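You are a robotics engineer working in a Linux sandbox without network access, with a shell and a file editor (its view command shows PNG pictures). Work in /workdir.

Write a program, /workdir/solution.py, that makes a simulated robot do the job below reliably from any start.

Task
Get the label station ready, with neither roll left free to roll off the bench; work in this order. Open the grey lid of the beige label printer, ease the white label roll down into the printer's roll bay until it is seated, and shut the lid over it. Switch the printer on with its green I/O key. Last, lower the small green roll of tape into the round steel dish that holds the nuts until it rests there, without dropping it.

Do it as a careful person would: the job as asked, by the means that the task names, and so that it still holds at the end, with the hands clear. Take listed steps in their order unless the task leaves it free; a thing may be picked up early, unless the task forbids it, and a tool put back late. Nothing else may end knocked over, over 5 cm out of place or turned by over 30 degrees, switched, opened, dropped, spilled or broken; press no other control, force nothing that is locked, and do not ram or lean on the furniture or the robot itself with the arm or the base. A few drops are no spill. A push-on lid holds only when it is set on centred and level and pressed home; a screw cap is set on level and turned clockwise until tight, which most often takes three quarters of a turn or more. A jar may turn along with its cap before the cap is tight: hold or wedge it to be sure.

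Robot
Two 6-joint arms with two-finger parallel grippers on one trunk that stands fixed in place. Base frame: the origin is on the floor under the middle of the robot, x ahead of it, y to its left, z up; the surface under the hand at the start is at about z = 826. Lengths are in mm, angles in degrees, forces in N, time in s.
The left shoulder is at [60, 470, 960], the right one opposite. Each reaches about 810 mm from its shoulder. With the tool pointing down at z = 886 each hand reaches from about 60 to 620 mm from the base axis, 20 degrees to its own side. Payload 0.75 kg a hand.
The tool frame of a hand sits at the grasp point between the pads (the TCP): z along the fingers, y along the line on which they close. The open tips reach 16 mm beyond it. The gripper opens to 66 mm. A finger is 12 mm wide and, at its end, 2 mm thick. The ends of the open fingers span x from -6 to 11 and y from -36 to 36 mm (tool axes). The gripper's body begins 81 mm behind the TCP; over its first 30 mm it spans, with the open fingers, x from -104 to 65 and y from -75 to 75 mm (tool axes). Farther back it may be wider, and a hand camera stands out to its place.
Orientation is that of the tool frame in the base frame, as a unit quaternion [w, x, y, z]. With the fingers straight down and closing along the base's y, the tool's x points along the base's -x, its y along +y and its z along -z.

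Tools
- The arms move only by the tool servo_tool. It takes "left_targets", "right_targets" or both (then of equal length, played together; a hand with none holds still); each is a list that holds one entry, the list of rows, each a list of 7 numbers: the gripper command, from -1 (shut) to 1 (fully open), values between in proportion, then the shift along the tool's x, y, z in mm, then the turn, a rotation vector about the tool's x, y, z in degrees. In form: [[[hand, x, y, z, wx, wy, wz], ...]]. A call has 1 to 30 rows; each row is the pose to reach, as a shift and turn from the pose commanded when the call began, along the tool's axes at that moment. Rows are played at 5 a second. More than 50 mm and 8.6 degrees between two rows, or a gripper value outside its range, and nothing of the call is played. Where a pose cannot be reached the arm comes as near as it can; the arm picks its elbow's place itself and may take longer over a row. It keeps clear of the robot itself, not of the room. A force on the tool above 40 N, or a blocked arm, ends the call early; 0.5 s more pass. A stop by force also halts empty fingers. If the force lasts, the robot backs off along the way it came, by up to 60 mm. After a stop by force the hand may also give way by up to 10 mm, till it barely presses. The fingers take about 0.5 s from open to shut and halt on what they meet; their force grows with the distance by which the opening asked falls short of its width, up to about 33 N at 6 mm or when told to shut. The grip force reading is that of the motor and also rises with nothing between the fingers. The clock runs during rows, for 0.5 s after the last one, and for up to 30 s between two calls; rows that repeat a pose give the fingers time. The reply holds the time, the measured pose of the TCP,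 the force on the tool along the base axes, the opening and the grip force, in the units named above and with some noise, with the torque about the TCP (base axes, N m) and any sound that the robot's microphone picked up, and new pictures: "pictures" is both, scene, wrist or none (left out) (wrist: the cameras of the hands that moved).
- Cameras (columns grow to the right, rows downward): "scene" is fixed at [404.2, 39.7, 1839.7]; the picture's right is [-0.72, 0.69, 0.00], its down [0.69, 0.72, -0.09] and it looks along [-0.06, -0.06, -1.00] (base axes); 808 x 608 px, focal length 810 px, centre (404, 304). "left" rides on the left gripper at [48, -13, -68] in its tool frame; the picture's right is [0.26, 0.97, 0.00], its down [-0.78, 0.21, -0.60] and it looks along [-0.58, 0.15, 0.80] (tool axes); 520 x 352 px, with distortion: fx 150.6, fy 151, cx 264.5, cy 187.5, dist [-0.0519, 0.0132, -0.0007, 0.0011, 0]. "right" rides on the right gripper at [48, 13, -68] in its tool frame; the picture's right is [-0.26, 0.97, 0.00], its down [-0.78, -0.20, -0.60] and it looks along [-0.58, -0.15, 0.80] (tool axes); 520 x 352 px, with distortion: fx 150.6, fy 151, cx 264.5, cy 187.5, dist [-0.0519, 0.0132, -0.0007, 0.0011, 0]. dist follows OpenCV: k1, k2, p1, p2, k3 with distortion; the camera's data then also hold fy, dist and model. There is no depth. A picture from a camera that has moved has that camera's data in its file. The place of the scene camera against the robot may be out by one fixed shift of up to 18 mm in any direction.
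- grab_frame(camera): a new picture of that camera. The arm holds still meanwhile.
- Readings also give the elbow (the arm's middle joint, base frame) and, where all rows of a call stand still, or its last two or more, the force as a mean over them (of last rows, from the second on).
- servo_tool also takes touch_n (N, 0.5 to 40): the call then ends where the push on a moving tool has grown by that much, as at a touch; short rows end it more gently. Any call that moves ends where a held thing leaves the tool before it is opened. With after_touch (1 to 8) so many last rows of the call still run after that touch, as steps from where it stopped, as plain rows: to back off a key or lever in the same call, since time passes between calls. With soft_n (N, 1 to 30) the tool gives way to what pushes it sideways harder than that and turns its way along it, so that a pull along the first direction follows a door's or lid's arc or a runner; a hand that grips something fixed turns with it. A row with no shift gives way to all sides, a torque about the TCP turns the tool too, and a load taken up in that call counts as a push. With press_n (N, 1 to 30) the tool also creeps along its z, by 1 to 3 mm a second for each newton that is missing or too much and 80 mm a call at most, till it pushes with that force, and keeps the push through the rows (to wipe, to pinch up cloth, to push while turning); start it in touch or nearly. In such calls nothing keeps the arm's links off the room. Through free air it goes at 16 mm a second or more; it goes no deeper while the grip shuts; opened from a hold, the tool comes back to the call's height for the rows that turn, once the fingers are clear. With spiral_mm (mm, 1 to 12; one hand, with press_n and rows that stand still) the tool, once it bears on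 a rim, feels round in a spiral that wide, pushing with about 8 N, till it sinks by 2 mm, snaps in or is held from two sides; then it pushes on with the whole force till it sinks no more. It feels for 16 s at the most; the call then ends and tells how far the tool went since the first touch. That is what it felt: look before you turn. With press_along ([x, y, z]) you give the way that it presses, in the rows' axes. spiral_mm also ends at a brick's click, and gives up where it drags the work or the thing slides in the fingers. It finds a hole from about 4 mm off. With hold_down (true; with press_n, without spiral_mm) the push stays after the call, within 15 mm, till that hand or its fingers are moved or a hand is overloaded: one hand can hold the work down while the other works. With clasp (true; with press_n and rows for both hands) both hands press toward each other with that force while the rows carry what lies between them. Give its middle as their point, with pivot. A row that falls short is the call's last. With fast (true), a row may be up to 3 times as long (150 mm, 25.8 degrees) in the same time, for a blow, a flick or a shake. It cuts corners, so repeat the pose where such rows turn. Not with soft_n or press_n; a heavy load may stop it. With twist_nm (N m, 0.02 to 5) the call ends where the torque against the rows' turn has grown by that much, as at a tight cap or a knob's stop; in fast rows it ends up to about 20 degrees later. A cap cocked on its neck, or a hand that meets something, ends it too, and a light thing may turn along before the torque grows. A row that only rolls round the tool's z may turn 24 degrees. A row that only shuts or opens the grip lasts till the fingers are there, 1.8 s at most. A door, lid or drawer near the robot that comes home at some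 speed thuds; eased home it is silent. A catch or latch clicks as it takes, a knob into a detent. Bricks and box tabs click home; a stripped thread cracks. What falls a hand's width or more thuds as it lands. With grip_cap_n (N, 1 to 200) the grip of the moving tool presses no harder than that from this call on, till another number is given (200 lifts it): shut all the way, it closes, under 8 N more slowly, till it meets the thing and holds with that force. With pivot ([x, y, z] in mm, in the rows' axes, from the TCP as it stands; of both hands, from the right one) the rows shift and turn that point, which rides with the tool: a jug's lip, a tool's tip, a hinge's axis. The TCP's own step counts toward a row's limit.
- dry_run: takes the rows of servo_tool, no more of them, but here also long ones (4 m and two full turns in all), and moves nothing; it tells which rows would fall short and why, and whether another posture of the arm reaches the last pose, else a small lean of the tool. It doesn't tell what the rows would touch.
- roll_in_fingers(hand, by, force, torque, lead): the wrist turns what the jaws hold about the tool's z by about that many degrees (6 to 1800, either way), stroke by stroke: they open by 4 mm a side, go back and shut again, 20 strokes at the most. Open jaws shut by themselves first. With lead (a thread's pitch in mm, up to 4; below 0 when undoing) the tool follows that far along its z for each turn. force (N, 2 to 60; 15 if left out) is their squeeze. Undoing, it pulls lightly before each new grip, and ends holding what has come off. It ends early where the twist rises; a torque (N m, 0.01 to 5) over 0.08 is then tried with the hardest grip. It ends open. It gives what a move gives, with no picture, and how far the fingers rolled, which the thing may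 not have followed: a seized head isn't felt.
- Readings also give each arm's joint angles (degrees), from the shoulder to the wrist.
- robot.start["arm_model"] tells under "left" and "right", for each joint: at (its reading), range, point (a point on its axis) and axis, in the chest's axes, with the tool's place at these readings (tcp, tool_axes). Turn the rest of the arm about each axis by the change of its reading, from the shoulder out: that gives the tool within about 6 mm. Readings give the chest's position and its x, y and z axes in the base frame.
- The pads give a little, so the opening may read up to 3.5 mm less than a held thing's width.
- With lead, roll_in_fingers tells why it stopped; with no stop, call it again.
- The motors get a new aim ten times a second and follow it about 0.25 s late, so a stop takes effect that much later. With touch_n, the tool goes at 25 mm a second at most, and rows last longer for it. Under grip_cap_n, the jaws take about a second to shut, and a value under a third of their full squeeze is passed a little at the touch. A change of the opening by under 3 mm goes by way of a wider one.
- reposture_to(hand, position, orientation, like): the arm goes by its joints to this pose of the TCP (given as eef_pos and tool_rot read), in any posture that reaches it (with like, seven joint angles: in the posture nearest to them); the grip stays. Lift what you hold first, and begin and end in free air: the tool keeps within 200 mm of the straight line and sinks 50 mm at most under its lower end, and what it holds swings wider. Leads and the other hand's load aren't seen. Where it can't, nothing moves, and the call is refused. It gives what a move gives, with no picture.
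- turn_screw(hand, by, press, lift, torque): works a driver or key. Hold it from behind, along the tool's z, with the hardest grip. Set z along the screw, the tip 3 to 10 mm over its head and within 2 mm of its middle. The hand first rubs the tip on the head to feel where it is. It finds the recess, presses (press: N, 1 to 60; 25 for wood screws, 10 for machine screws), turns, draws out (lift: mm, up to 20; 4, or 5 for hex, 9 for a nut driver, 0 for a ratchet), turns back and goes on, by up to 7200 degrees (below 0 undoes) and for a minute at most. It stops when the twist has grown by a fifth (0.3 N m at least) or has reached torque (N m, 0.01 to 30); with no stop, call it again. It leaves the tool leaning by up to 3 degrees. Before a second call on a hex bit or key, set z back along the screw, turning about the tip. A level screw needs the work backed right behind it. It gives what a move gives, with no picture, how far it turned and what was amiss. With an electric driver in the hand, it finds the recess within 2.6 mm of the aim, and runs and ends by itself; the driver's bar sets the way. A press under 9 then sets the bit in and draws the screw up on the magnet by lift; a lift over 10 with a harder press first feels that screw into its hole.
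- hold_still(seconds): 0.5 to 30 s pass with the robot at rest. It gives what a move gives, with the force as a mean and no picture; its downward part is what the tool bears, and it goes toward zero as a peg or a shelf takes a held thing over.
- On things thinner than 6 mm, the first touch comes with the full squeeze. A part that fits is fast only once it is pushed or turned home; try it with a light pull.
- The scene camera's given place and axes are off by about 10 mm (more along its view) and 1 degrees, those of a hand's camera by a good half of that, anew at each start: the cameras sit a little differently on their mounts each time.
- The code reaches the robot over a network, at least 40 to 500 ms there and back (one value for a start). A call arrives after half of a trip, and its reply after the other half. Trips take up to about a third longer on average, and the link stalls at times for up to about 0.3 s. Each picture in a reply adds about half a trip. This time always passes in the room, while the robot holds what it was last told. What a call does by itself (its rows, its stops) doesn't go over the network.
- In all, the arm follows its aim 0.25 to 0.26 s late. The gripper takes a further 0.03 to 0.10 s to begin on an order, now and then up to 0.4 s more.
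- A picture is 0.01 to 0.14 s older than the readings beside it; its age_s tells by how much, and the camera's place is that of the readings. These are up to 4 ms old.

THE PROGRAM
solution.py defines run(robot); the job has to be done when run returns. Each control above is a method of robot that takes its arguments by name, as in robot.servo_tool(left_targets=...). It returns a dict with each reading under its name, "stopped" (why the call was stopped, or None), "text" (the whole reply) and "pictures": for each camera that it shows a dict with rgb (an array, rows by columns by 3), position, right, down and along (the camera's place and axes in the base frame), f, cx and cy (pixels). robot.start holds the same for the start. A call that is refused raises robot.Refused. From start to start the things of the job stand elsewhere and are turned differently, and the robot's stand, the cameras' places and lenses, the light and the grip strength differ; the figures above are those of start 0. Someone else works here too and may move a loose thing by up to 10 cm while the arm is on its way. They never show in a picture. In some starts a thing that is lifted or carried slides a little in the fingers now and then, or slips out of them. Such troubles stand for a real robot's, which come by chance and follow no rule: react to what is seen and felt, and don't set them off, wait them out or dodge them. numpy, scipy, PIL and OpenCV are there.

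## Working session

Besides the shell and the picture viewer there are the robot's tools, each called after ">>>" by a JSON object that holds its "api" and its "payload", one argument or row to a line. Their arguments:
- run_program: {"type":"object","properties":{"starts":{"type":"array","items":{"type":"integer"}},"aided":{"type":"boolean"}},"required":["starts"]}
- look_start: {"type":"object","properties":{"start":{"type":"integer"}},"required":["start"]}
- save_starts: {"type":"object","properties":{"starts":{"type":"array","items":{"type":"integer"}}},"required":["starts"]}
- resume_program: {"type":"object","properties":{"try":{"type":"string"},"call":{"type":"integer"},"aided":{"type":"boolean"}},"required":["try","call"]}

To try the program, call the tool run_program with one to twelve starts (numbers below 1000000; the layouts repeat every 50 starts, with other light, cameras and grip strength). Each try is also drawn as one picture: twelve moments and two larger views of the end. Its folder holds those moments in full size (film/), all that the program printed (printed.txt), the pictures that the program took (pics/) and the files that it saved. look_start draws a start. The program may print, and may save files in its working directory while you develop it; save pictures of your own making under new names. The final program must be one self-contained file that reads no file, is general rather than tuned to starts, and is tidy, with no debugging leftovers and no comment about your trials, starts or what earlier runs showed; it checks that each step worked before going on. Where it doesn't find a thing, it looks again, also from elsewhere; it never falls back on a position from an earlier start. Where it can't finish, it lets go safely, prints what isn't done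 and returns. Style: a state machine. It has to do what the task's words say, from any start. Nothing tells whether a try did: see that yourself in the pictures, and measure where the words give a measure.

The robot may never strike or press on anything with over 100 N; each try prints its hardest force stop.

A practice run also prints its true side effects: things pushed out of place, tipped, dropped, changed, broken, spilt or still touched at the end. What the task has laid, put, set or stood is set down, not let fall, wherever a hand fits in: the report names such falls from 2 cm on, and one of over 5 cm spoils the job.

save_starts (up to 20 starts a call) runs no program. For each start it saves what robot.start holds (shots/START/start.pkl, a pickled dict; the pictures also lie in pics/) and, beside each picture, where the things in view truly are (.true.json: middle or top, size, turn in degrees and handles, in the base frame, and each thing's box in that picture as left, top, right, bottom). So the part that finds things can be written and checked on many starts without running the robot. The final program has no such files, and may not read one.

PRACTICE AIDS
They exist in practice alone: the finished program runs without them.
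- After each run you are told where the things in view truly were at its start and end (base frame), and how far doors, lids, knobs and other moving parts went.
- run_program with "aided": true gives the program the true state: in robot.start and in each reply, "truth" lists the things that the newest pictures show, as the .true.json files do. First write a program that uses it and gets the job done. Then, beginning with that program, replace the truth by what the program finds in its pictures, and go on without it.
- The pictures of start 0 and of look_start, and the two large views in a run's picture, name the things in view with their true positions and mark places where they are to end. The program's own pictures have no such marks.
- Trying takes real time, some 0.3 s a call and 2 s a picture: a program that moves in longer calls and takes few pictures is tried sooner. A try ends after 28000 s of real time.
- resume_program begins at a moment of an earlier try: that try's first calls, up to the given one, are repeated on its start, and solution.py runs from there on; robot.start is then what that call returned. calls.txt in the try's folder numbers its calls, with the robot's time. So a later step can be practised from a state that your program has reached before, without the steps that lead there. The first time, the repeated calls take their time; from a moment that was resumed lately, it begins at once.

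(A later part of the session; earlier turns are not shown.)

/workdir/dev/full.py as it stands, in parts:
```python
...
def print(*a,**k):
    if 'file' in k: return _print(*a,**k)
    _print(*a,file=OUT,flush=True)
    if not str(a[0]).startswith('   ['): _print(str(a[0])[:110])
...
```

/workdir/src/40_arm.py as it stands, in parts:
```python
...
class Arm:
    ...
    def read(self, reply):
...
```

```bash
cd /workdir; cat dev/H.py dev/S.py; cut -c1-220 runs/019_start2/diag.txt | head -90
```

```text
# ---- dev harness
import pickle, time
np.set_printoptions(precision=1,suppress=True,linewidth=220)
LOG=[]; T={}; NOTES=[]
class Spy:
    def __init__(s,robot):
        s.r=robot; s.start=robot.start; s.Refused=robot.Refused; s.t=0; s.note('start',{},robot.start)
    def note(s,name,kw,r):
        for k in r.get('truth') or []: T[k['name']]=k
        s.t=r.get('t',s.t); LOG.append((name,kw,r))
        ex=[l for l in r['text'].split('\n') if not l.startswith(('left_','right_','t:','chest','taken','stops so far')) and 'joints allow' not in l and l.strip()]
        if ex and name!='start': print(f'   [{len(LOG)-1}] t{s.t:.0f}',' | '.join(ex)[:200])
    def __getattr__(s,name):
        f=getattr(s.r,name)
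        def call(**kw):
            r=f(**kw); s.note(name,kw,r); return r
        return call
def show(a,tag,want=None):
    r=a.reply; h=a.name
    print(f"{tag:8s} [{len(LOG)-1}] {h[0]}",a.pose.p,'' if want is None else want.step_to(a.pose),'F',np.array(r[h+'_force']),'gap',a.gap,r[h+'_finger_force'],'J',np.round(a.joints))
def draw(view,edges=None,s=2,gamma=.75,label=None):
    o=(255*(view.rgb[:,:,::-1]/255.)**gamma).astype(np.uint8)
    o=cv2.resize(o,None,fx=s,fy=s,interpolation=cv2.INTER_CUBIC)
    for e,c in zip(edges if isinstance(edges,list) else [edges],[(0,0,255),(0,255,0),(255,0,255)]):
        if e is None or not len(e): continue
        px=view.project(e.points)
        for p in (px[view.shows(px)]+.5)*s-.5: cv2.circle(o,tuple(np.round(p*8).astype(int)),8,c,-1,cv2.LINE_AA,3)
    cv2.putText(o,str(label),(5,16),0,.5,(0,255,255),1)
    return o
def snap(tag,view,*things):
    """things: (pose, model, args...)"""
    es=[m(p.inv()(view.pose.p),*a).placed(p) for p,m,*a in things]
    cv2.imwrite(f'v{len(LOG)-1:03d}_{tag}.jpg',draw(view,es,1.5,label=f'{len(LOG)-1} {tag}'))
def save(): pickle.dump(LOG,open('log.pkl','wb'))
def true_printer():
    t=T['printer lid']; return Pose(np.array(t['pivot'])-HINGE)
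def true_roll():
    t=T['label roll']; return Pose(t['centre'],rot_z(t['yaw']))
def roll_err(p):
    t=T['label roll']; a=p.R[:,0]
    return f"{p.p-t['centre']} yaw {(heading(a)-t['yaw']+90)%180-90:.1f} tilt {np.degrees(np.arcsin(-a[2])):.1f}/{t.get('tilt')}"
def lid(): return T['printer lid']['now']
def rel_roll():
    t=T['label roll']; return f"roll {true_printer().inv()(t['centre'])} yaw {t['yaw']} tilt {t['tilt']}"
== find_station [0] t0 lid -0.0 roll [ -25. -125.  -39.] yaw 100.0 tilt 0 tape [362.0, -269.0, 835.0] 0
  find_dish 72/72 [ 495.4 -124.9  875.1]
  find_tape 76/80 [ 363.6 -284.3  835.6] [  1.6 -15.3   0.6]
  find_roll 78/80 [336.2 -41.5 864. ] [  6.2 -11.5   0. ] yaw -1.4 tilt -0.0/0
== review [41] t83 lid -0.0 roll [ -25. -125.  -39.] yaw 100.0 tilt 0 tape [362.0, -269.0, 835.0] 0
  find_dish 72/72 [ 483.9 -106.3  867.8]
  find_tape 71/80 [ 356.8 -266.8  835. ] [-5.2  2.2 -0. ]
  find_roll 80/80 [323.9 -27.2 864. ] [-6.1  2.8  0. ] yaw -0.2 tilt -0.0/0
  bright [100. -54.  -1.] 0.42
  lid 0 0.84 true -0.0
  lid 0.0 0.84 true -0.0
== open_lid [42] t83 lid -0.0 roll [ -25. -125.  -39.] yaw 100.0 tilt 0 tape [362.0, -269.0, 835.0] 0
  printer_near [ 0.1 -0.2 -2.  -0.1 -0.3 -0.4] err [-7.1  2.6 -3.1  0.  -0.1 -0.1]
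  lid 0.0 0.67 true -0.0
  work [53] miss [ 1.5  1.3  2.6  0.1 -0.4 -0. ] gap 34.7 lid 93.5 roll [ -25. -125.  -39.] yaw 100.0 tilt 0 tape [362.0, -269.0, 835.0] 0
  work [54] miss [ 0.8 -1.3 -4.1  0.1  0.3 -0. ] gap 54.3 lid 92.1 roll [ -25. -125.  -39.] yaw 100.0 tilt 0 tape [362.0, -269.0, 835.0] 0
== review [54] t109 lid 92.1 roll [ -25. -125.  -39.] yaw 100.0 tilt 0 tape [362.0, -269.0, 835.0] 0
  find_dish 72/72 [ 483.9 -106.2  867.9]
  find_tape 71/80 [ 356.8 -266.8  834.9] [-5.2  2.2 -0.1]
  find_roll 80/80 [324.  -27.3 864. ] [-6.   2.7  0. ] yaw -0.1 tilt -0.0/0
  bright [100. -54.  -1.] 0.99
  bright [100.  54.  -1.] 0.92
  lid 84.0 0.66 true 92.1
  lid 90.0 0.65 true 92.1
  bright [103.   0.   5.] 0.28
== fetch_roll [59] t115 lid 92.1 roll [ -25. -125.  -39.] yaw 100.0 tilt 0 tape [362.0, -269.0, 835.0] 0
  pinch right az 100 dip 20 [ 27.3  13.1 118.7  85.7  64.  142.3]
   [62] t123 stopped in row 1 (right hand): the force on the tool changed by as much as was asked; the commanded pose now lies on the row's line, as far along as the tool got
  roll_near 88/88 [-2.1 -0.2  0.   0.   0.   0.8] err [-8.1  2.5  0. ] yaw 0.7 tilt -0.0/0
  roll_near 88/88 [ 0.1 -0.2  0.   0.   0.  -0. ] err [-8.   2.3  0. ] yaw 0.6 tilt -0.0/0
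  roll_near 87/87 [0.4 0.3 0.  0.  0.  0. ] err [-7.6  2.6  0. ] yaw 0.7 tilt -0.0/0
  work [72] miss [ 2.  -3.1 -1.1 -0.2 -0.7  0.7] gap 29.4 lid 99.3 roll [ -27. -111.  -29.] yaw 101.0 tilt 18 tape [362.0, -269.0, 835.0] 0
  held 70/70 change [ 0.6  0.6  1.3 -0.5  0.6  0. ] err [-7.9  2.4  0.5] yaw 0.9 tilt 20.8/22 gap 28.3
== lay_roll [75] t139 lid 101.8 roll [ -24. -108.   -4.] yaw 100.0 tilt 22 tape [362.0, -269.0, 835.0] 0
  held 68/70 change [ 0.   0.   0.  -0.1  0.1  0. ] err [-6.8  2.2  0.6] yaw 0.8 tilt 30.3/31 gap 28.3
  work [81] miss [ 1.4  1.4  5.2  0.7 -0.7  0.3] gap 65.9 lid 101.8 roll [ -23. -210.  -39.] yaw 134.0 tilt 4 tape [362.0, -269.0, 835.0] 0
== review [81] t155 lid 101.8 roll [ -23. -210.  -39.] yaw 134.0 tilt 4 tape [362.0, -269.0, 835.0] 0
  find_dish 72/72 [ 483.9 -106.3  867.7]
  find_tape 70/80 [ 356.9 -266.7  835. ] [-5.1  2.3  0. ]
  find_roll 72/80 [ 325.8 -112.3  864. ] [-6.2  2.7  0. ] yaw -0.5 tilt -0.0/4
  bright [100. -54.  -1.] 0.98
  bright [100.  54.  -1.] 0.95
  lid 98.0 0.35 true 101.8
  lid 90.0 0.31 true 101.8
  bright [103.   0.   5.] 0.28
== fetch_roll [83] t158 lid 101.8 roll [ -23. -210.  -39.] yaw 134.0 tilt 4 tape [362.0, -269.0, 835.0] 0
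  pinch left az -46 dip 20 [  79.8   17.8  111.1 -113.7   34.4   40.7]
   [86] t166 stopped in row 1 (left hand): the force on the tool changed by as much as was asked; the commanded pose now lies on the row's line, as far along as the tool got
  roll_near 93/93 [1.3 0.5 0.  0.  0.  0.1] err [-4.9  3.2  0. ] yaw -0.4 tilt -0.0/4
   [88] t168 stopped in row 2 (left hand): the force on the tool changed by as much as was asked; the commanded pose now lies on the row's line, as far along as the tool got
  roll_near 93/93 [-0.2  0.2  0.   0.   0.   0. ] err [-5.1  3.4  0. ] yaw -0.4 tilt -0.0/4
   [90] t169 stopped in row 2 (left hand): the force on the tool changed by as much as was asked; the commanded pose now lies on the row's line, as far along as the tool got
  roll_near 91/91 [ 0.   0.1  0.   0.   0.  -0. ] err [-5.1  3.5  0. ] yaw -0.4 tilt -0.0/4
  work [96] miss [-1.2 -0.2  4.5 -0.2  0.  -0. ] gap 28.6 lid 101.8 roll [  -9. -224.  -27.] yaw 135.0 tilt 23 tape [362.0, -269.0, 835.0] 0
  held 75/75 change [ 2.2 -2.4  7.5  2.4  1.7 -0. ] err [-4.4  4.  -1.2] yaw 0.4 tilt 22.3/23 gap 27.3
== seat_roll [99] t182 lid 101.8 roll [  -9. -224.    3.] yaw 135.0 tilt 23 tape [362.0, -269.0, 835.0] 0
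  held 70/75 change [-0.3  0.   0.4 -0.5 -0.1 -0. ] err [-6.5  2.7  0.6] yaw -0.1 tilt 13.2/14 gap 27.1
  printer_near [0. 0. 0. 0. 0. 0.] err [-7.2  2.8 -1.   0.1  0.2  0.3]
  work [113] miss [-0.6 -0.4 -1.3  0.1 -0.1 -0.1] gap 66.0 lid 102.1 roll [ 94.   0. -27.] yaw 91.0 tilt 4 tape [362.0, -269.0, 835.0] 0
== check_bay [113] t211 lid 102.1 roll [ 94.   0. -27.] yaw 91.0 tilt 4 tape [362.0, -269.0, 835.0] 0
  printer_near [-3.4  4.1  1.  -0.2 -0.8 -1.4] err [-10.5   6.9  -0.1  -0.1  -0.6  -1.2]
  printer_near [-2.2  6.5  0.4  0.2  0.1 -1.8] err [-9.4  9.3 -0.6  0.3  0.3 -1.5]
  in bay 186/212 [ 95.4  -2.8 -27.1] [-2.3 57.3  0.1] lid 102.1 roll [ 94.   0. -27.] yaw 91.0 tilt 4 tape [362.0, -269.0, 835.0] 0
== review [118] t218 lid 102.1 roll [ 94.   0. -27.] yaw 91.0 tilt 4 tape [362.0, -269.0, 835.0] 0
  find_dish 72/72 [ 483.9 -106.3  867.9]
  find_tape 70/80 [ 356.8 -266.7  835. ] [-5.2  2.3  0. ]
  bright [100. -54.  -1.] 0.97
  bright [100.  54.  -1.] 0.89
  lid 100.0 0.35 true 102.1
  lid 98.0 0.32 true 102.1
== shut_lid [121] t224 lid 102.1 roll [ 94.   0. -27.] yaw 91.0 tilt 4 tape [362.0, -269.0, 835.0] 0
shut_lid: the hand cannot get there
== recover [121] t224 lid 102.1 roll [ 94.   0. -27.] yaw 91.0 tilt 4 tape [362.0, -269.0, 835.0] 0
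== review [123] t227 lid 102.1 roll [ 94.   0. -27.] yaw 91.0 tilt 4 tape [362.0, -269.0, 835.0] 0
  find_dish 72/72 [ 483.9 -106.3  867.9]
  find_tape 70/80 [ 356.8 -266.8  834.9] [-5.2  2.2 -0.1]
  bright [100. -54.  -1.] 0.97
  bright [100.  54.  -1.] 0.89
  lid 100.0 0.35 true 102.1
  lid 98.0 0.32 true 102.1
== shut_lid [124] t227 lid 102.1 roll [ 94.   0. -27.] yaw 91.0 tilt 4 tape [362.0, -269.0, 835.0] 0
shut_lid: the hand cannot get there
== recover [124] t227 lid 102.1 roll [ 94.   0. -27.] yaw 91.0 tilt 4 tape [362.0, -269.0, 835.0] 0
== review [126] t231 lid 102.1 roll [ 94.   0. -27.] yaw 91.0 tilt 4 tape [362.0, -269.0, 835.0] 0
  find_dish 72/72 [ 483.9 -106.3  867.9]
  find_tape 70/80 [ 356.8 -266.8  835. ] [-5.2  2.2 -0. ]
  bright [100. -54.  -1.] 0.97
  bright [100.  54.  -1.] 0.89
  lid 100.0 0.35 true 102.1
  lid 98.0 0.32 true 102.1
```

View /workdir/runs/019_start2/film.png

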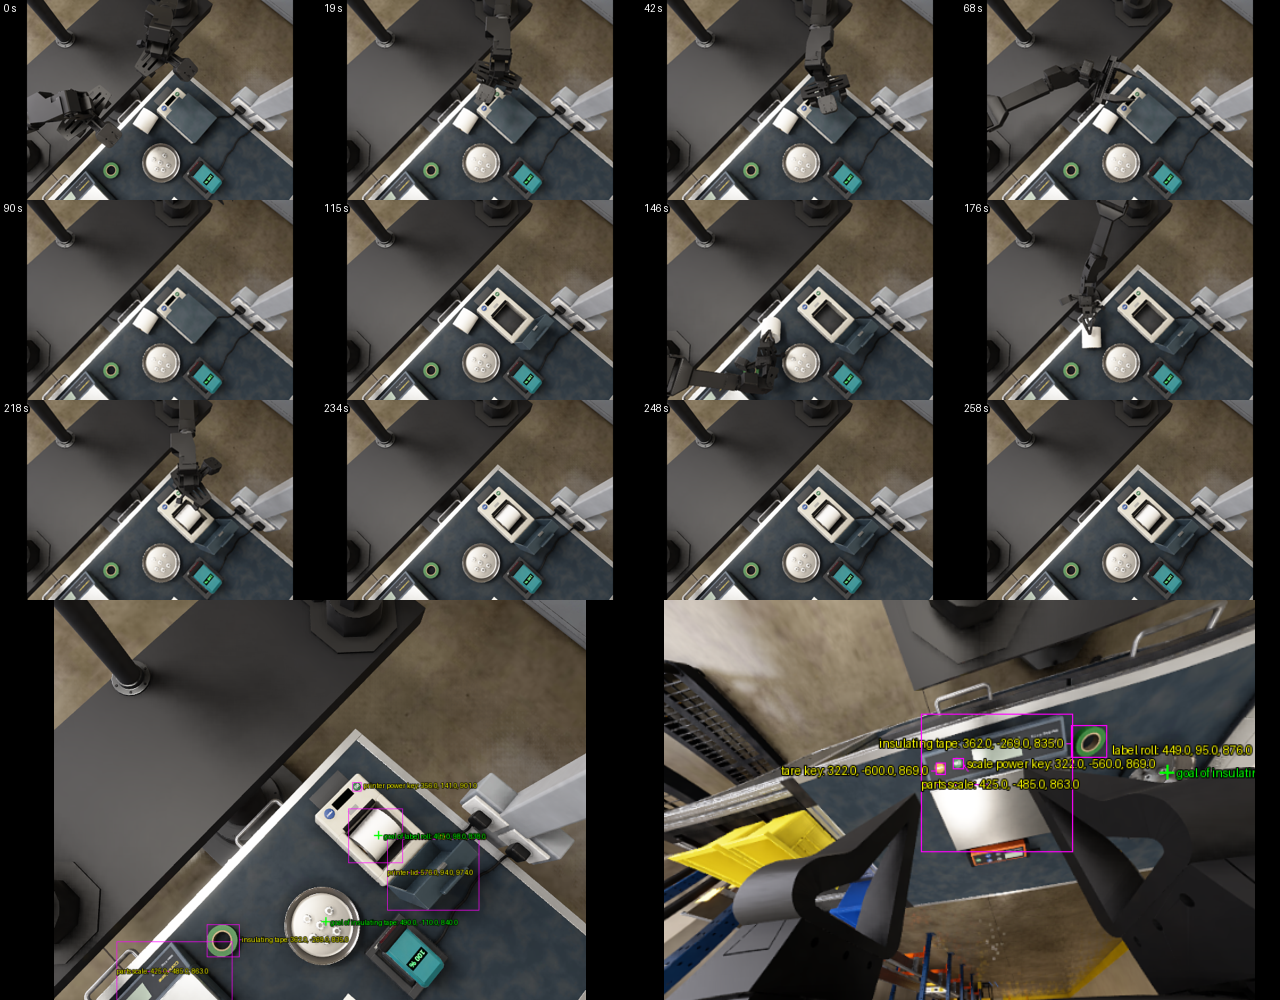

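```bash
cd /workdir; cat dev/t12.py; cat > dev/t15.py <<'E'
exec(open('dev/L.py').read())
for run in sys.argv[1:]:
    log=pickle.load(open(f'runs/{run}/log.pkl','rb')); last=None; o=[]; t=0
    for i,(n,kw,r) in enumerate(log):
        t=r.get('t',t)
        for k in r.get('truth') or []:
            if k['name']=='printer lid':
                cur=(k['now'],tuple(k['pivot']))
                if cur!=last and k['now']>80: o.append(f"[{i}]t{t:.0f}:{k['now']}"+('' if last and cur[1]==last[1] else str(cur[1])))
                last=cur
    print(run,' '.join(o))
E
python3 dev/t15.py 019_start2 019_start7 019_start9 019_start10 019_start11 019_start13 019_start14 019_start15 018_start2 018_start1 018_start3; sed -n 55,120p runs/019_start2/calls.txt | cut -c1-150
```

```text
exec(open('dev/L.py').read())
import sys,glob
# when do loose things move untouched, and how far is the nearest hand
for f in sorted(glob.glob(sys.argv[1]+'/log.pkl')):
    L=pickle.load(open(f,'rb')); last={}; hands=None; prev=None
    for i,(n,kw,r) in enumerate(L):
        if 'left_eef_pos' in r: prev,hands,t=hands,np.array([r['left_eef_pos'],r['right_eef_pos']]),r['t']
        for k in r.get('truth') or []:
            if k['name'] in('label roll','insulating tape','steel parts dish','label printer','barcode scanner'):
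                c=np.array(k['centre'])
                if k['name'] in last:
                    c0,j,dmin=last[k['name']]
                    if np.linalg.norm(c-c0)>6 and dmin>75: print(f.split('/')[1],k['name'],'calls',j,i,f't{t:.0f}',c-c0,'nearest hand since',round(dmin))
                last[k['name']]=[c,i,1e9]
        for k,v in last.items(): v[2]=min(v[2],np.linalg.norm(hands-v[0],axis=1).min())
019_start2 [52]t106:87.3 [53]t108:93.5 [54]t109:92.1 [72]t137:99.3 [73]t138:101.2 [74]t139:101.8 [112]t206:102.1
019_start7 [37]t88:87.5 [38]t89:93.8 [39]t91:92.7 [95]t199:92.9 [111]t229:93.0
019_start9 [35]t83:86.5 [36]t84:92.4 [37]t86:90.7 [90]t180:90.9
019_start10 [39]t88:86.6 [40]t89:93.0 [41]t91:91.6
019_start11 [38]t94:87.7 [39]t96:93.3 [40]t97:91.7 [108]t213:92.5(585.0, 96.0, 903.0) [109]t217:92.6 [124]t238:93.4 [125]t239:93.9 [127]t241:93.8
019_start13 [41]t96:86.7 [42]t97:92.8 [43]t99:92.1 [78]t162:92.4 [95]t191:94.0 [97]t194:94.1
019_start14 [47]t100:86.0 [48]t101:92.2 [49]t103:91.2 [150]t290:91.4 [169]t321:91.6
019_start15 [32]t78:87.1 [33]t80:92.8 [34]t82:91.8 [92]t186:92.0 [107]t212:92.9 [110]t215:92.8
018_start2 [51]t108:87.2 [52]t108:93.3 [53]t110:92.0 [132]t247:92.2 [148]t276:92.5 [149]t277:92.8 [150]t278:93.0
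018_start1 [41]t92:86.2 [42]t93:92.1 [43]t95:91.2 [102]t200:91.4 [117]t225:91.5
018_start3 [46]t119:87.3 [47]t121:93.8 [48]t123:92.8 [102]t212:92.9 [103]t219:93.0
55 110.1 s reposture_to
56 111.8 s reposture_to
57 113.5 s reposture_to
58 115.3 s reposture_to
59 115.3 s grab_frame
60 119.3 s servo_tool
61 122.1 s reposture_to
62 123.3 s servo_tool
63 123.4 s grab_frame
64 125.1 s servo_tool
65 125.2 s grab_frame
66 127.8 s servo_tool
67 127.8 s grab_frame
68 129.1 s servo_tool
69 130.2 s servo_tool
70 131.3 s servo_tool
71 133.7 s servo_tool
72 136.7 s servo_tool
73 137.8 s servo_tool
74 139.4 s servo_tool
75 139.4 s grab_frame
76 140.7 s servo_tool
77 143.6 s servo_tool
78 143.7 s grab_frame
79 145.8 s servo_tool
80 152.4 s servo_tool
81 155.0 s servo_tool
82 157.8 s reposture_to
83 157.9 s grab_frame
84 161.9 s servo_tool
85 164.9 s reposture_to
86 166.5 s servo_tool
87 166.6 s grab_frame
88 167.9 s servo_tool
89 167.9 s grab_frame
90 169.2 s servo_tool
91 169.3 s grab_frame
92 170.7 s servo_tool
93 171.9 s servo_tool
94 173.2 s servo_tool
95 175.8 s servo_tool
96 179.2 s servo_tool
97 180.4 s servo_tool
98 181.9 s servo_tool
99 182.0 s grab_frame
100 184.0 s servo_tool
101 185.5 s servo_tool
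102 186.8 s reposture_to
103 187.8 s servo_tool
104 191.7 s servo_tool
105 192.6 s servo_tool
106 192.6 s grab_frame
107 194.0 s servo_tool
108 194.9 s servo_tool
109 195.9 s servo_tool
110 197.0 s servo_tool
111 199.8 s servo_tool
112 206.5 s servo_tool
113 210.7 s servo_tool
114 211.7 s reposture_to
115 211.8 s grab_frame
116 214.7 s reposture_to
117 218.1 s servo_tool
118 218.1 s grab_frame
119 221.6 s servo_tool
120 223.8 s reposture_to
```

```bash
cd /workdir; grep -v -E "bright|find_dish|find_tape|^  lid" runs/019_start10/diag.txt | cut -c1-190 | sed 's/the force on the tool changed.*/touch/; s/tape \[.*//' | head -70
```

```text
== find_station [0] t0 lid -0.0 roll [ -55. -155.  -39.] yaw -14.0 tilt 0 
  find_roll 92/100 [330.  -65.4 864. ] [-20.   -5.4   0. ] yaw 0.8 tilt -0.0/0
== review [29] t65 lid -0.0 roll [ -55. -155.  -39.] yaw -14.0 tilt 0 
  find_roll 92/100 [348.2 -65.1 864. ] [-1.8 -5.1  0. ] yaw -0.1 tilt -0.0/0
== open_lid [30] t65 lid -0.0 roll [ -55. -155.  -39.] yaw -14.0 tilt 0 
  printer_near [ 0.5 -1.6  0.5 -0.1 -0.1 -0.1] err [-0.6 -6.6 -8.9  0.1  0.8 -0.6]
  work [40] miss [-0.2 -0.2  1.2  0.1 -0.  -0.1] gap 35.9 lid 93.0 roll [ -55. -155.  -39.] yaw -14.0 tilt 0 
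  work [41] miss [ 0.3 -0.5 -8.5  0.5  0.7 -0.3] gap 54.6 lid 91.6 roll [ -55. -155.  -39.] yaw -14.0 tilt 0 
== review [41] t91 lid 91.6 roll [ -55. -155.  -39.] yaw -14.0 tilt 0 
  find_roll 92/100 [348.2 -65.1 864. ] [-1.8 -5.1  0. ] yaw -0.1 tilt -0.0/0
== fetch_roll [47] t99 lid 91.6 roll [ -55. -155.  -39.] yaw -14.0 tilt 0 
  pinch left az -14 dip 20 [ 88.7  31.1  88.4 -79.   67.3  24.5]
  roll_near 84/88 [-0.9  1.7  0.   0.   0.  -0.2] err [-2.7 -3.3  0. ] yaw -0.3 tilt -0.0/0
  roll_near 87/88 [-0.1  0.1  0.   0.   0.   0. ] err [-2.8 -3.2  0. ] yaw -0.3 tilt -0.0/0
   [54] t111 stopped in row 2 (left hand): touch
  roll_near 85/86 [ 0.  -0.3  0.   0.   0.   0. ] err [-2.7 -3.5  0. ] yaw -0.2 tilt -0.0/0
  work [60] miss [-1.5 -1.7 16.8 -1.5 -0.2 -0.1] gap 28.6 lid 91.6 roll [ -32. -162.  -39.] yaw -14.0 tilt 4 
  work [63] miss [-1.4  3.  12.3 -0.9 -0.1  0.1] gap 65.8 lid 91.6 roll [ -42. -168.  -39.] yaw -15.0 tilt 15 
fetch_roll: the fingers did not take hold
== recover [63] t129 lid 91.6 roll [ -42. -168.  -39.] yaw -15.0 tilt 15 
== review [65] t131 lid 91.6 roll [ -42. -168.  -39.] yaw -15.0 tilt 15 
  find_roll 86/100 [361.1 -78.2 864. ] [-1.9 -5.2  0. ] yaw -0.5 tilt -0.0/15
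== fetch_roll [67] t134 lid 91.6 roll [ -42. -168.  -39.] yaw -15.0 tilt 15 
  pinch left az -16 dip 20 [ 87.   32.2  86.3 -79.9  64.8  23. ]
   [70] t143 stopped in row 1 (left hand): touch
  roll_near 87/89 [-0.9  1.6  0.   0.   0.  -0. ] err [-2.9 -3.5  0. ] yaw -0.5 tilt -0.0/15
  roll_near 85/87 [-0.1 -0.   0.   0.   0.   0. ] err [-3.  -3.6  0. ] yaw -0.5 tilt -0.0/15
   [74] t147 stopped in row 2 (left hand): touch
  roll_near 88/89 [ 0.3  0.4  0.   0.   0.  -0. ] err [-2.7 -3.2  0. ] yaw -0.5 tilt -0.0/15
  work [80] miss [-0.1 -3.2 18.3 -1.7  0.1  0.3] gap 27.8 lid 91.6 roll [ -19. -176.  -39.] yaw -15.0 tilt 19 
  work [83] miss [-1.9  1.1 12.6 -0.9 -0.   0.2] gap 65.9 lid 91.6 roll [ -28. -180.  -39.] yaw -16.0 tilt 28 
fetch_roll: the fingers did not take hold
== recover [83] t166 lid 91.6 roll [ -28. -180.  -39.] yaw -16.0 tilt 28 
== review [85] t168 lid 91.6 roll [ -28. -180.  -39.] yaw -16.0 tilt 28 
  find_roll 85/100 [374.9 -90.3 864. ] [-2.1 -5.3  0. ] yaw -0.5 tilt -0.0/28
== fetch_roll [87] t171 lid 91.6 roll [ -28. -180.  -39.] yaw -16.0 tilt 28 
  pinch left az -17 dip 20 [ 85.2  33.6  83.7 -80.5  62.6  21.2]
   [90] t180 stopped in row 1 (left hand): touch
  roll_near 86/88 [-1.   1.8  0.   0.   0.   0.1] err [-3.1 -3.5  0. ] yaw -0.4 tilt -0.0/28
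   [92] t182 stopped in row 1 (left hand): touch
  roll_near 86/88 [ 0.2 -0.   0.   0.   0.   0. ] err [-2.9 -3.5  0. ] yaw -0.4 tilt -0.0/28
   [94] t183 stopped in row 1 (left hand): touch
  roll_near 84/88 [-0.3  0.2  0.   0.   0.  -0. ] err [-3.2 -3.3  0. ] yaw -0.4 tilt -0.0/28
  work [100] miss [-0.7 -1.5 10.7 -1.  -0.1  0. ] gap 29.1 lid 91.6 roll [  -5. -188.  -24.] yaw -18.0 tilt 42 
  work [103] miss [-1.   1.  10.3 -1.3 -0.1 -0.4] gap 66.2 lid 91.6 roll [  -7. -193.  -39.] yaw -17.0 tilt 35 
fetch_roll: the fingers did not take hold
== recover [103] t201 lid 91.6 roll [  -7. -193.  -39.] yaw -17.0 tilt 35 
== review [105] t204 lid 91.6 roll [  -7. -193.  -39.] yaw -17.0 tilt 35 
  find_roll 78/80 [ 395.6 -103.2  864. ] [-2.4 -5.2  0. ] yaw -0.8 tilt -0.0/35
== fetch_roll [107] t206 lid 91.6 roll [  -7. -193.  -39.] yaw -17.0 tilt 35 
  pinch left az -18 dip 20 [ 82.7  35.2  80.8 -81.2  59.4  19.2]
  roll_near 86/88 [-0.9  1.8  0.   0.   0.   0. ] err [-3.3 -3.3  0. ] yaw -0.8 tilt -0.0/35
   [112] t218 stopped in row 2 (left hand): touch
  roll_near 84/88 [ 0.2 -0.1  0.   0.   0.   0.1] err [-3.1 -3.5  0. ] yaw -0.7 tilt -0.0/35
   [114] t219 stopped in row 1 (left hand): touch
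  roll_near 86/88 [-0.2 -0.3  0.   0.   0.  -0.1] err [-3.4 -3.7  0. ] yaw -0.8 tilt -0.0/35
  work [120] miss [-3.8 -2.5  1.  -0.5  0.4 -0.5] gap 28.1 lid 91.6 roll [  24. -209.  -39.] yaw -5.0 tilt 32 
  work [123] miss [ 0.3  1.8  8.8 -1.1 -0.4 -0. ] gap 65.7 lid 91.6 roll [  24. -210.  -39.] yaw -5.0 tilt 34 
fetch_roll: the fingers did not take hold
== recover [123] t237 lid 91.6 roll [  24. -210.  -39.] yaw -5.0 tilt 34 
== review [125] t239 lid 91.6 roll [  24. -210.  -39.] yaw -5.0 tilt 34 
  find_roll 64/80 [ 426.8 -120.2  864. ] [-2.2 -5.2  0. ] yaw -0.4 tilt -0.0/34
== fetch_roll [127] t242 lid 91.6 roll [  24. -210.  -39.] yaw -5.0 tilt 34 
  pinch right az -5 dip 20 [ 77.7  18.6 109.8 -78.   72.5  35.4]
  roll_near 89/91 [-2.  -0.6  0.   0.   0.   0.3] err [-4.2 -5.8  0. ] yaw -0.1 tilt -0.0/34
  roll_near 85/90 [0.1 0.1 0.  0.  0.  0.1] err [-4.1 -5.7  0. ] yaw 0.0 tilt -0.0/34
   [134] t254 stopped in row 5 (right hand): touch
  roll_near 90/90 [ 0.3 -0.3  0.   0.   0.  -0.1] err [-3.8 -6.   0. ] yaw -0.1 tilt -0.0/34
  work [140] miss [-5.7  6.2 11.   0.8 -0.1  0.9] gap 28.4 lid 91.6 roll [  46. -206.  -27.] yaw -1.0 tilt 40 
  work [143] miss [-1.9  0.5  8.2  0.9 -0.5  0.3] gap 65.9 lid 91.6 roll [  53. -205.  -39.] yaw -1.0 tilt 41 
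```

```bash
cd /workdir; for s in 14 11; do grep -v -E "bright|find_dish|find_tape|^  lid" runs/019_start$s/diag.txt | cut -c1-190 | sed 's/the force on the tool changed.*/touch/; s/tape \[.*//' | sed -n '9,/check_bay/p' | head -60; echo; done
```

```text
== review [49] t103 lid 91.2 roll [ -51. -264.  -39.] yaw 43.0 tilt 0 
  find_roll 99/100 [ 305.9 -164.2  864. ] [1.9 4.8 0. ] yaw -0.1 tilt -0.0/0
== fetch_roll [54] t109 lid 91.2 roll [ -51. -264.  -39.] yaw 43.0 tilt 0 
  pinch right az 43 dip 25 [  70.5  -31.   161.1 -114.7   27.6   39.9]
  roll_near 71/86 [-1.6 -3.5  0.   0.   0.   0.7] err [0.2 1.3 0. ] yaw 0.6 tilt -0.0/0
  roll_near 78/86 [ 0.3  0.1  0.   0.   0.  -0.1] err [0.5 1.4 0. ] yaw 0.5 tilt -0.0/0
  roll_near 87/89 [-0.3  0.1  0.   0.   0.   0.3] err [0.2 1.5 0. ] yaw 0.8 tilt -0.0/0
  work [65] miss [-0.8 -0.1 -0.6 -0.3  0.3  0.1] gap 28.5 lid 91.2 roll [ -38. -252.  -25.] yaw 41.0 tilt 27 
  held 64/67 change [ 0.8  1.1 -0.5 -1.3  1.7 -0. ] err [ 1.2  2.4 -2.5] yaw 1.2 tilt 27.2/27 gap 28.1
== lay_roll [68] t133 lid 91.2 roll [ -40. -254.   -4.] yaw 41.0 tilt 27 
  held 67/67 change [ 0.1 -0.2  0.   0.2  0.  -0. ] err [ 2.4  2.7 -1. ] yaw 0.7 tilt 20.3/22 gap 28.1
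  work [74] miss [-0.9  0.3 -0.5  0.1  0.3 -0.1] gap 65.7 lid 91.2 roll [ -41. -256.  -39.] yaw -32.0 tilt 4 
== review [74] t152 lid 91.2 roll [ -41. -256.  -39.] yaw -32.0 tilt 4 
  find_roll 96/100 [ 315.8 -156.6  864. ] [1.8 4.4 0. ] yaw -0.1 tilt -0.0/4
== fetch_roll [76] t155 lid 91.2 roll [ -41. -256.  -39.] yaw -32.0 tilt 4 
  pinch left az -32 dip 20 [ 88.5  32.6  85.6 -85.9  51.7  20.7]
  roll_near 90/90 [-1.1 -3.3  0.   0.   0.  -0. ] err [0.6 1.1 0. ] yaw -0.1 tilt -0.0/4
   [81] t166 stopped in row 1 (left hand): touch
  roll_near 87/90 [0.2 0.1 0.  0.  0.  0. ] err [0.9 1.2 0. ] yaw -0.1 tilt -0.0/4
   [83] t169 stopped in row 7 (left hand): touch
  roll_near 88/88 [-0.5  0.1  0.   0.   0.   0.1] err [0.3 1.3 0. ] yaw 0.0 tilt -0.0/4
  work [89] miss [-0.5 -0.1  8.4 -0.3 -0.1  0. ] gap 28.4 lid 91.2 roll [ -12. -278.  -39.] yaw -32.0 tilt 4 
  work [92] miss [-1.6  0.6 13.8 -1.1 -0.3  0.2] gap 65.9 lid 91.2 roll [ -12. -278.  -39.] yaw -32.0 tilt 4 
fetch_roll: the fingers did not take hold
== recover [92] t189 lid 91.2 roll [ -12. -278.  -39.] yaw -32.0 tilt 4 
== review [94] t191 lid 91.2 roll [ -12. -278.  -39.] yaw -32.0 tilt 4 
  find_roll 99/100 [ 344.7 -178.2  864. ] [1.7 4.8 0. ] yaw -0.3 tilt -0.0/4
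== fetch_roll [96] t194 lid 91.2 roll [ -12. -278.  -39.] yaw -32.0 tilt 4 
  pinch right az -32 dip 20 [ 84.4  28.   93.9 -58.6 100.3  39.5]
  roll_near 77/85 [ 0.8 -0.8  0.   0.   0.   0.8] err [2.5 4.  0. ] yaw 0.5 tilt -0.0/4
  roll_near 79/86 [ 0.4 -0.3  0.   0.   0.   0.2] err [2.9 3.7 0. ] yaw 0.7 tilt -0.0/4
  roll_near 89/89 [-0.2 -0.4  0.   0.   0.   0. ] err [2.7 3.3 0. ] yaw 0.7 tilt -0.0/4
  work [108] miss [-1.3  1.2 -1.4  0.3  0.6  0. ] gap 29.3 lid 91.2 roll [   1. -286.  -28.] yaw -34.0 tilt 19 
  held 72/72 change [ 1.1 -0.2  1.9  1.1  1.5 -0. ] err [ 3.   2.9 -1.1] yaw 0.8 tilt 20.3/21 gap 28.5
== lay_roll [111] t218 lid 91.2 roll [  -1. -286.   -8.] yaw -34.0 tilt 21 
  held 71/72 change [ 0.   0.2 -0.1 -0.4  0.  -0. ] err [ 2.8  2.9 -0.6] yaw 0.6 tilt 21.0/21 gap 28.4
  work [117] miss [-1.   0.2 -0.1  0.4  0.3 -0.2] gap 65.5 lid 91.2 roll [ -34. -251.  -39.] yaw -31.0 tilt 4 
== review [117] t232 lid 91.2 roll [ -34. -251.  -39.] yaw -31.0 tilt 4 
  find_roll 98/100 [ 322.7 -151.5  864. ] [1.7 4.5 0. ] yaw -0.4 tilt -0.0/4
== fetch_roll [119] t235 lid 91.2 roll [ -34. -251.  -39.] yaw -31.0 tilt 4 
  pinch left az -31 dip 20 [ 87.9  32.3  86.2 -86.1  51.8  21. ]
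   [122] t244 stopped in row 1 (left hand): touch
  roll_near 88/90 [-1.  -3.4  0.   0.   0.   0. ] err [0.6 1.1 0. ] yaw -0.4 tilt -0.0/4
   [124] t246 stopped in row 1 (left hand): touch
  roll_near 87/91 [-0.3  0.   0.   0.   0.  -0. ] err [0.4 1.1 0. ] yaw -0.4 tilt -0.0/4
   [126] t248 stopped in row 1 (left hand): touch
  roll_near 86/90 [-0.2  0.3  0.   0.   0.  -0. ] err [0.2 1.4 0. ] yaw -0.4 tilt -0.0/4
   [132] t258 stopped in row 11 (left hand): the held thing left the tool; the commanded pose is now the measured one
  work [133] miss [ 1.4  1.1  0.6 -0.4  0.1 -0. ] gap 28.7 lid 91.2 roll [ -20. -258.  -26.] yaw -32.0 tilt 24 
  held 69/70 change [ 0.7 -2.6  1.2  3.7  0.4 -0. ] err [ 1.4  1.6 -3.2] yaw 0.4 tilt 23.8/24 gap 28.4
== seat_roll [136] t262 lid 91.2 roll [ -18. -256.   -3.] yaw -31.0 tilt 24 
  held 59/72 change [-0.1 -0.3  0.4  0.1  0.1  0. ] err [ 0.9  3.3 -4.1] yaw 0.0 tilt 13.6/14 gap 27.9
  printer_near [-1.8  0.5 -0.3 -0.1  0.2  0.1] err [-0.8  2.6 -4.  -0.2  0.1  0.2]
  work [151] miss [ 0.5  0.8 -0.9  0.1 -0.1 -0.1] gap 64.1 lid 91.4 roll [ 95.   0. -27.] yaw -90.0 tilt 4 
== check_bay [151] t294 lid 91.4 roll [ 95.   0. -27.] yaw -90.0 tilt 4 

== review [40] t97 lid 91.7 roll [ -14. -171.  -39.] yaw 13.0 tilt 0 
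  find_roll 80/80 [394.5 -76.3 864. ] [ 3.5 -0.3  0. ] yaw 0.3 tilt -0.0/0
== fetch_roll [46] t105 lid 91.7 roll [ -14. -171.  -39.] yaw 13.0 tilt 0 
  pinch right az 13 dip 20 [ 80.4  10.8 122.2 -90.   60.   38.9]
  roll_near 86/86 [-4.9  0.1  0.   0.   0.  -0.3] err [-1.4 -0.2  0. ] yaw -0.0 tilt -0.0/0
  roll_near 21/77 None err 
A thing is not where it was; looking again.
== review [53] t117 lid 91.7 roll [ -36. -124.  -39.] yaw -11.0 tilt 128 
  find_roll 43/47 [ 448.5 -394.   864. ] [  79.5 -365.     0. ] yaw 11.9 tilt -0.0/128
== fetch_roll [55] t119 lid 91.7 roll [ -36. -124.  -39.] yaw -11.0 tilt 128 
fetch_roll: the hand cannot get there
== recover [55] t119 lid 91.7 roll [ -36. -124.  -39.] yaw -11.0 tilt 128 
== review [57] t125 lid 91.7 roll [ -36. -124.  -39.] yaw -11.0 tilt 128 
  find_roll 43/47 [ 448.5 -394.   864. ] [  79.5 -365.     0. ] yaw 11.9 tilt -0.0/128
== fetch_roll [58] t125 lid 91.7 roll [ -36. -124.  -39.] yaw -11.0 tilt 128 
fetch_roll: the hand cannot get there
== recover [58] t125 lid 91.7 roll [ -36. -124.  -39.] yaw -11.0 tilt 128 
== review [60] t130 lid 91.7 roll [ -36. -124.  -39.] yaw -11.0 tilt 128 
  find_roll 43/47 [ 448.5 -394.   864. ] [  79.5 -365.     0. ] yaw 11.9 tilt -0.0/128
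== fetch_roll [61] t130 lid 91.7 roll [ -36. -124.  -39.] yaw -11.0 tilt 128 
fetch_roll: the hand cannot get there
== recover [61] t130 lid 91.7 roll [ -36. -124.  -39.] yaw -11.0 tilt 128 
== review [63] t136 lid 91.7 roll [ -36. -124.  -39.] yaw -11.0 tilt 128 
  find_roll 43/47 [ 448.5 -394.   864. ] [  79.5 -365.     0. ] yaw 11.9 tilt -0.0/128
== fetch_roll [64] t136 lid 91.7 roll [ -36. -124.  -39.] yaw -11.0 tilt 128 
fetch_roll: the hand cannot get there
== recover [64] t136 lid 91.7 roll [ -36. -124.  -39.] yaw -11.0 tilt 128 
== review [66] t142 lid 91.7 roll [ -36. -124.  -39.] yaw -11.0 tilt 128 
  find_roll 43/47 [ 448.5 -394.   864. ] [  79.5 -365.     0. ] yaw 11.9 tilt -0.0/128
== fetch_roll [67] t142 lid 91.7 roll [ -36. -124.  -39.] yaw -11.0 tilt 128 
fetch_roll: the hand cannot get there
== recover [67] t142 lid 91.7 roll [ -36. -124.  -39.] yaw -11.0 tilt 128 
== review [69] t147 lid 91.7 roll [ -36. -124.  -39.] yaw -11.0 tilt 128 
  find_roll 43/47 [ 448.5 -394.   864. ] [  79.5 -365.     0. ] yaw 11.9 tilt -0.0/128
== fetch_roll [70] t147 lid 91.7 roll [ -36. -124.  -39.] yaw -11.0 tilt 128 
fetch_roll: the hand cannot get there
== recover [70] t147 lid 91.7 roll [ -36. -124.  -39.] yaw -11.0 tilt 128 
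== review [72] t152 lid 91.7 roll [ -36. -124.  -39.] yaw -11.0 tilt 128 
  find_roll 43/47 [ 448.5 -394.   864. ] [  79.5 -365.     0. ] yaw 11.9 tilt -0.0/128
== fetch_roll [73] t152 lid 91.7 roll [ -36. -124.  -39.] yaw -11.0 tilt 128 
fetch_roll: the hand cannot get there
== recover [73] t152 lid 91.7 roll [ -36. -124.  -39.] yaw -11.0 tilt 128 
== review [75] t157 lid 91.7 roll [ -36. -124.  -39.] yaw -11.0 tilt 128 
  find_roll 43/47 [ 448.5 -394.   864. ] [  79.5 -365.     0. ] yaw 11.9 tilt -0.0/128
== fetch_roll [76] t157 lid 91.7 roll [ -36. -124.  -39.] yaw -11.0 tilt 128 
fetch_roll: the hand cannot get there
== recover [76] t157 lid 91.7 roll [ -36. -124.  -39.] yaw -11.0 tilt 128 
== review [78] t163 lid 91.7 roll [ -36. -124.  -39.] yaw -11.0 tilt 128 
  find_roll 65/80 [371.8 -28.9 864. ] [2.8 0.1 0. ] yaw 0.5 tilt -0.0/128
== fetch_roll [79] t163 lid 91.7 roll [ -36. -124.  -39.] yaw -11.0 tilt 128 
  pinch left az -11 dip 20 [ 86.1  28.2  93.5 -79.5  67.8  27.1]
  roll_near 92/93 [-1.2 -0.1  0.   0.   0.  -0.6] err [ 1.6 -0.   0. ] yaw -0.1 tilt -0.0/128
  roll_near 90/92 [-0.3  0.1  0.   0.   0.   0.1] err [1.3 0.1 0. ] yaw 0.0 tilt -0.0/128
   [86] t174 stopped in row 2 (left hand): touch
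  roll_near 88/92 [-0.1 -0.   0.   0.   0.  -0. ] err [1.3 0.  0. ] yaw 0.0 tilt -0.0/128
  work [92] miss [-2.5 -2.1  9.  -1.1  0.5  0. ] gap 28.9 lid 91.7 roll [ -23. -127.  -25.] yaw -10.0 tilt 127 
  held 71/72 change [ 2.1 -2.9  2.1  4.   2.2 -0. ] err [ 1.6 -0.6  2. ] yaw 0.7 tilt 24.5/127 gap 27.9
== seat_roll [95] t186 lid 91.7 roll [ -23. -131.   12.] yaw -10.0 tilt 127 
  held 67/72 change [-0.  -0.1  0.4 -0.1  0.2 -0. ] err [0.8 0.7 3. ] yaw 0.6 tilt 13.3/131 gap 27.9
  printer_near [-1.1 -0.8  1.1 -0.1  0.  -0.1] err [ 0.6 -0.7  3.2 -0.3  0.1  0.4]
```

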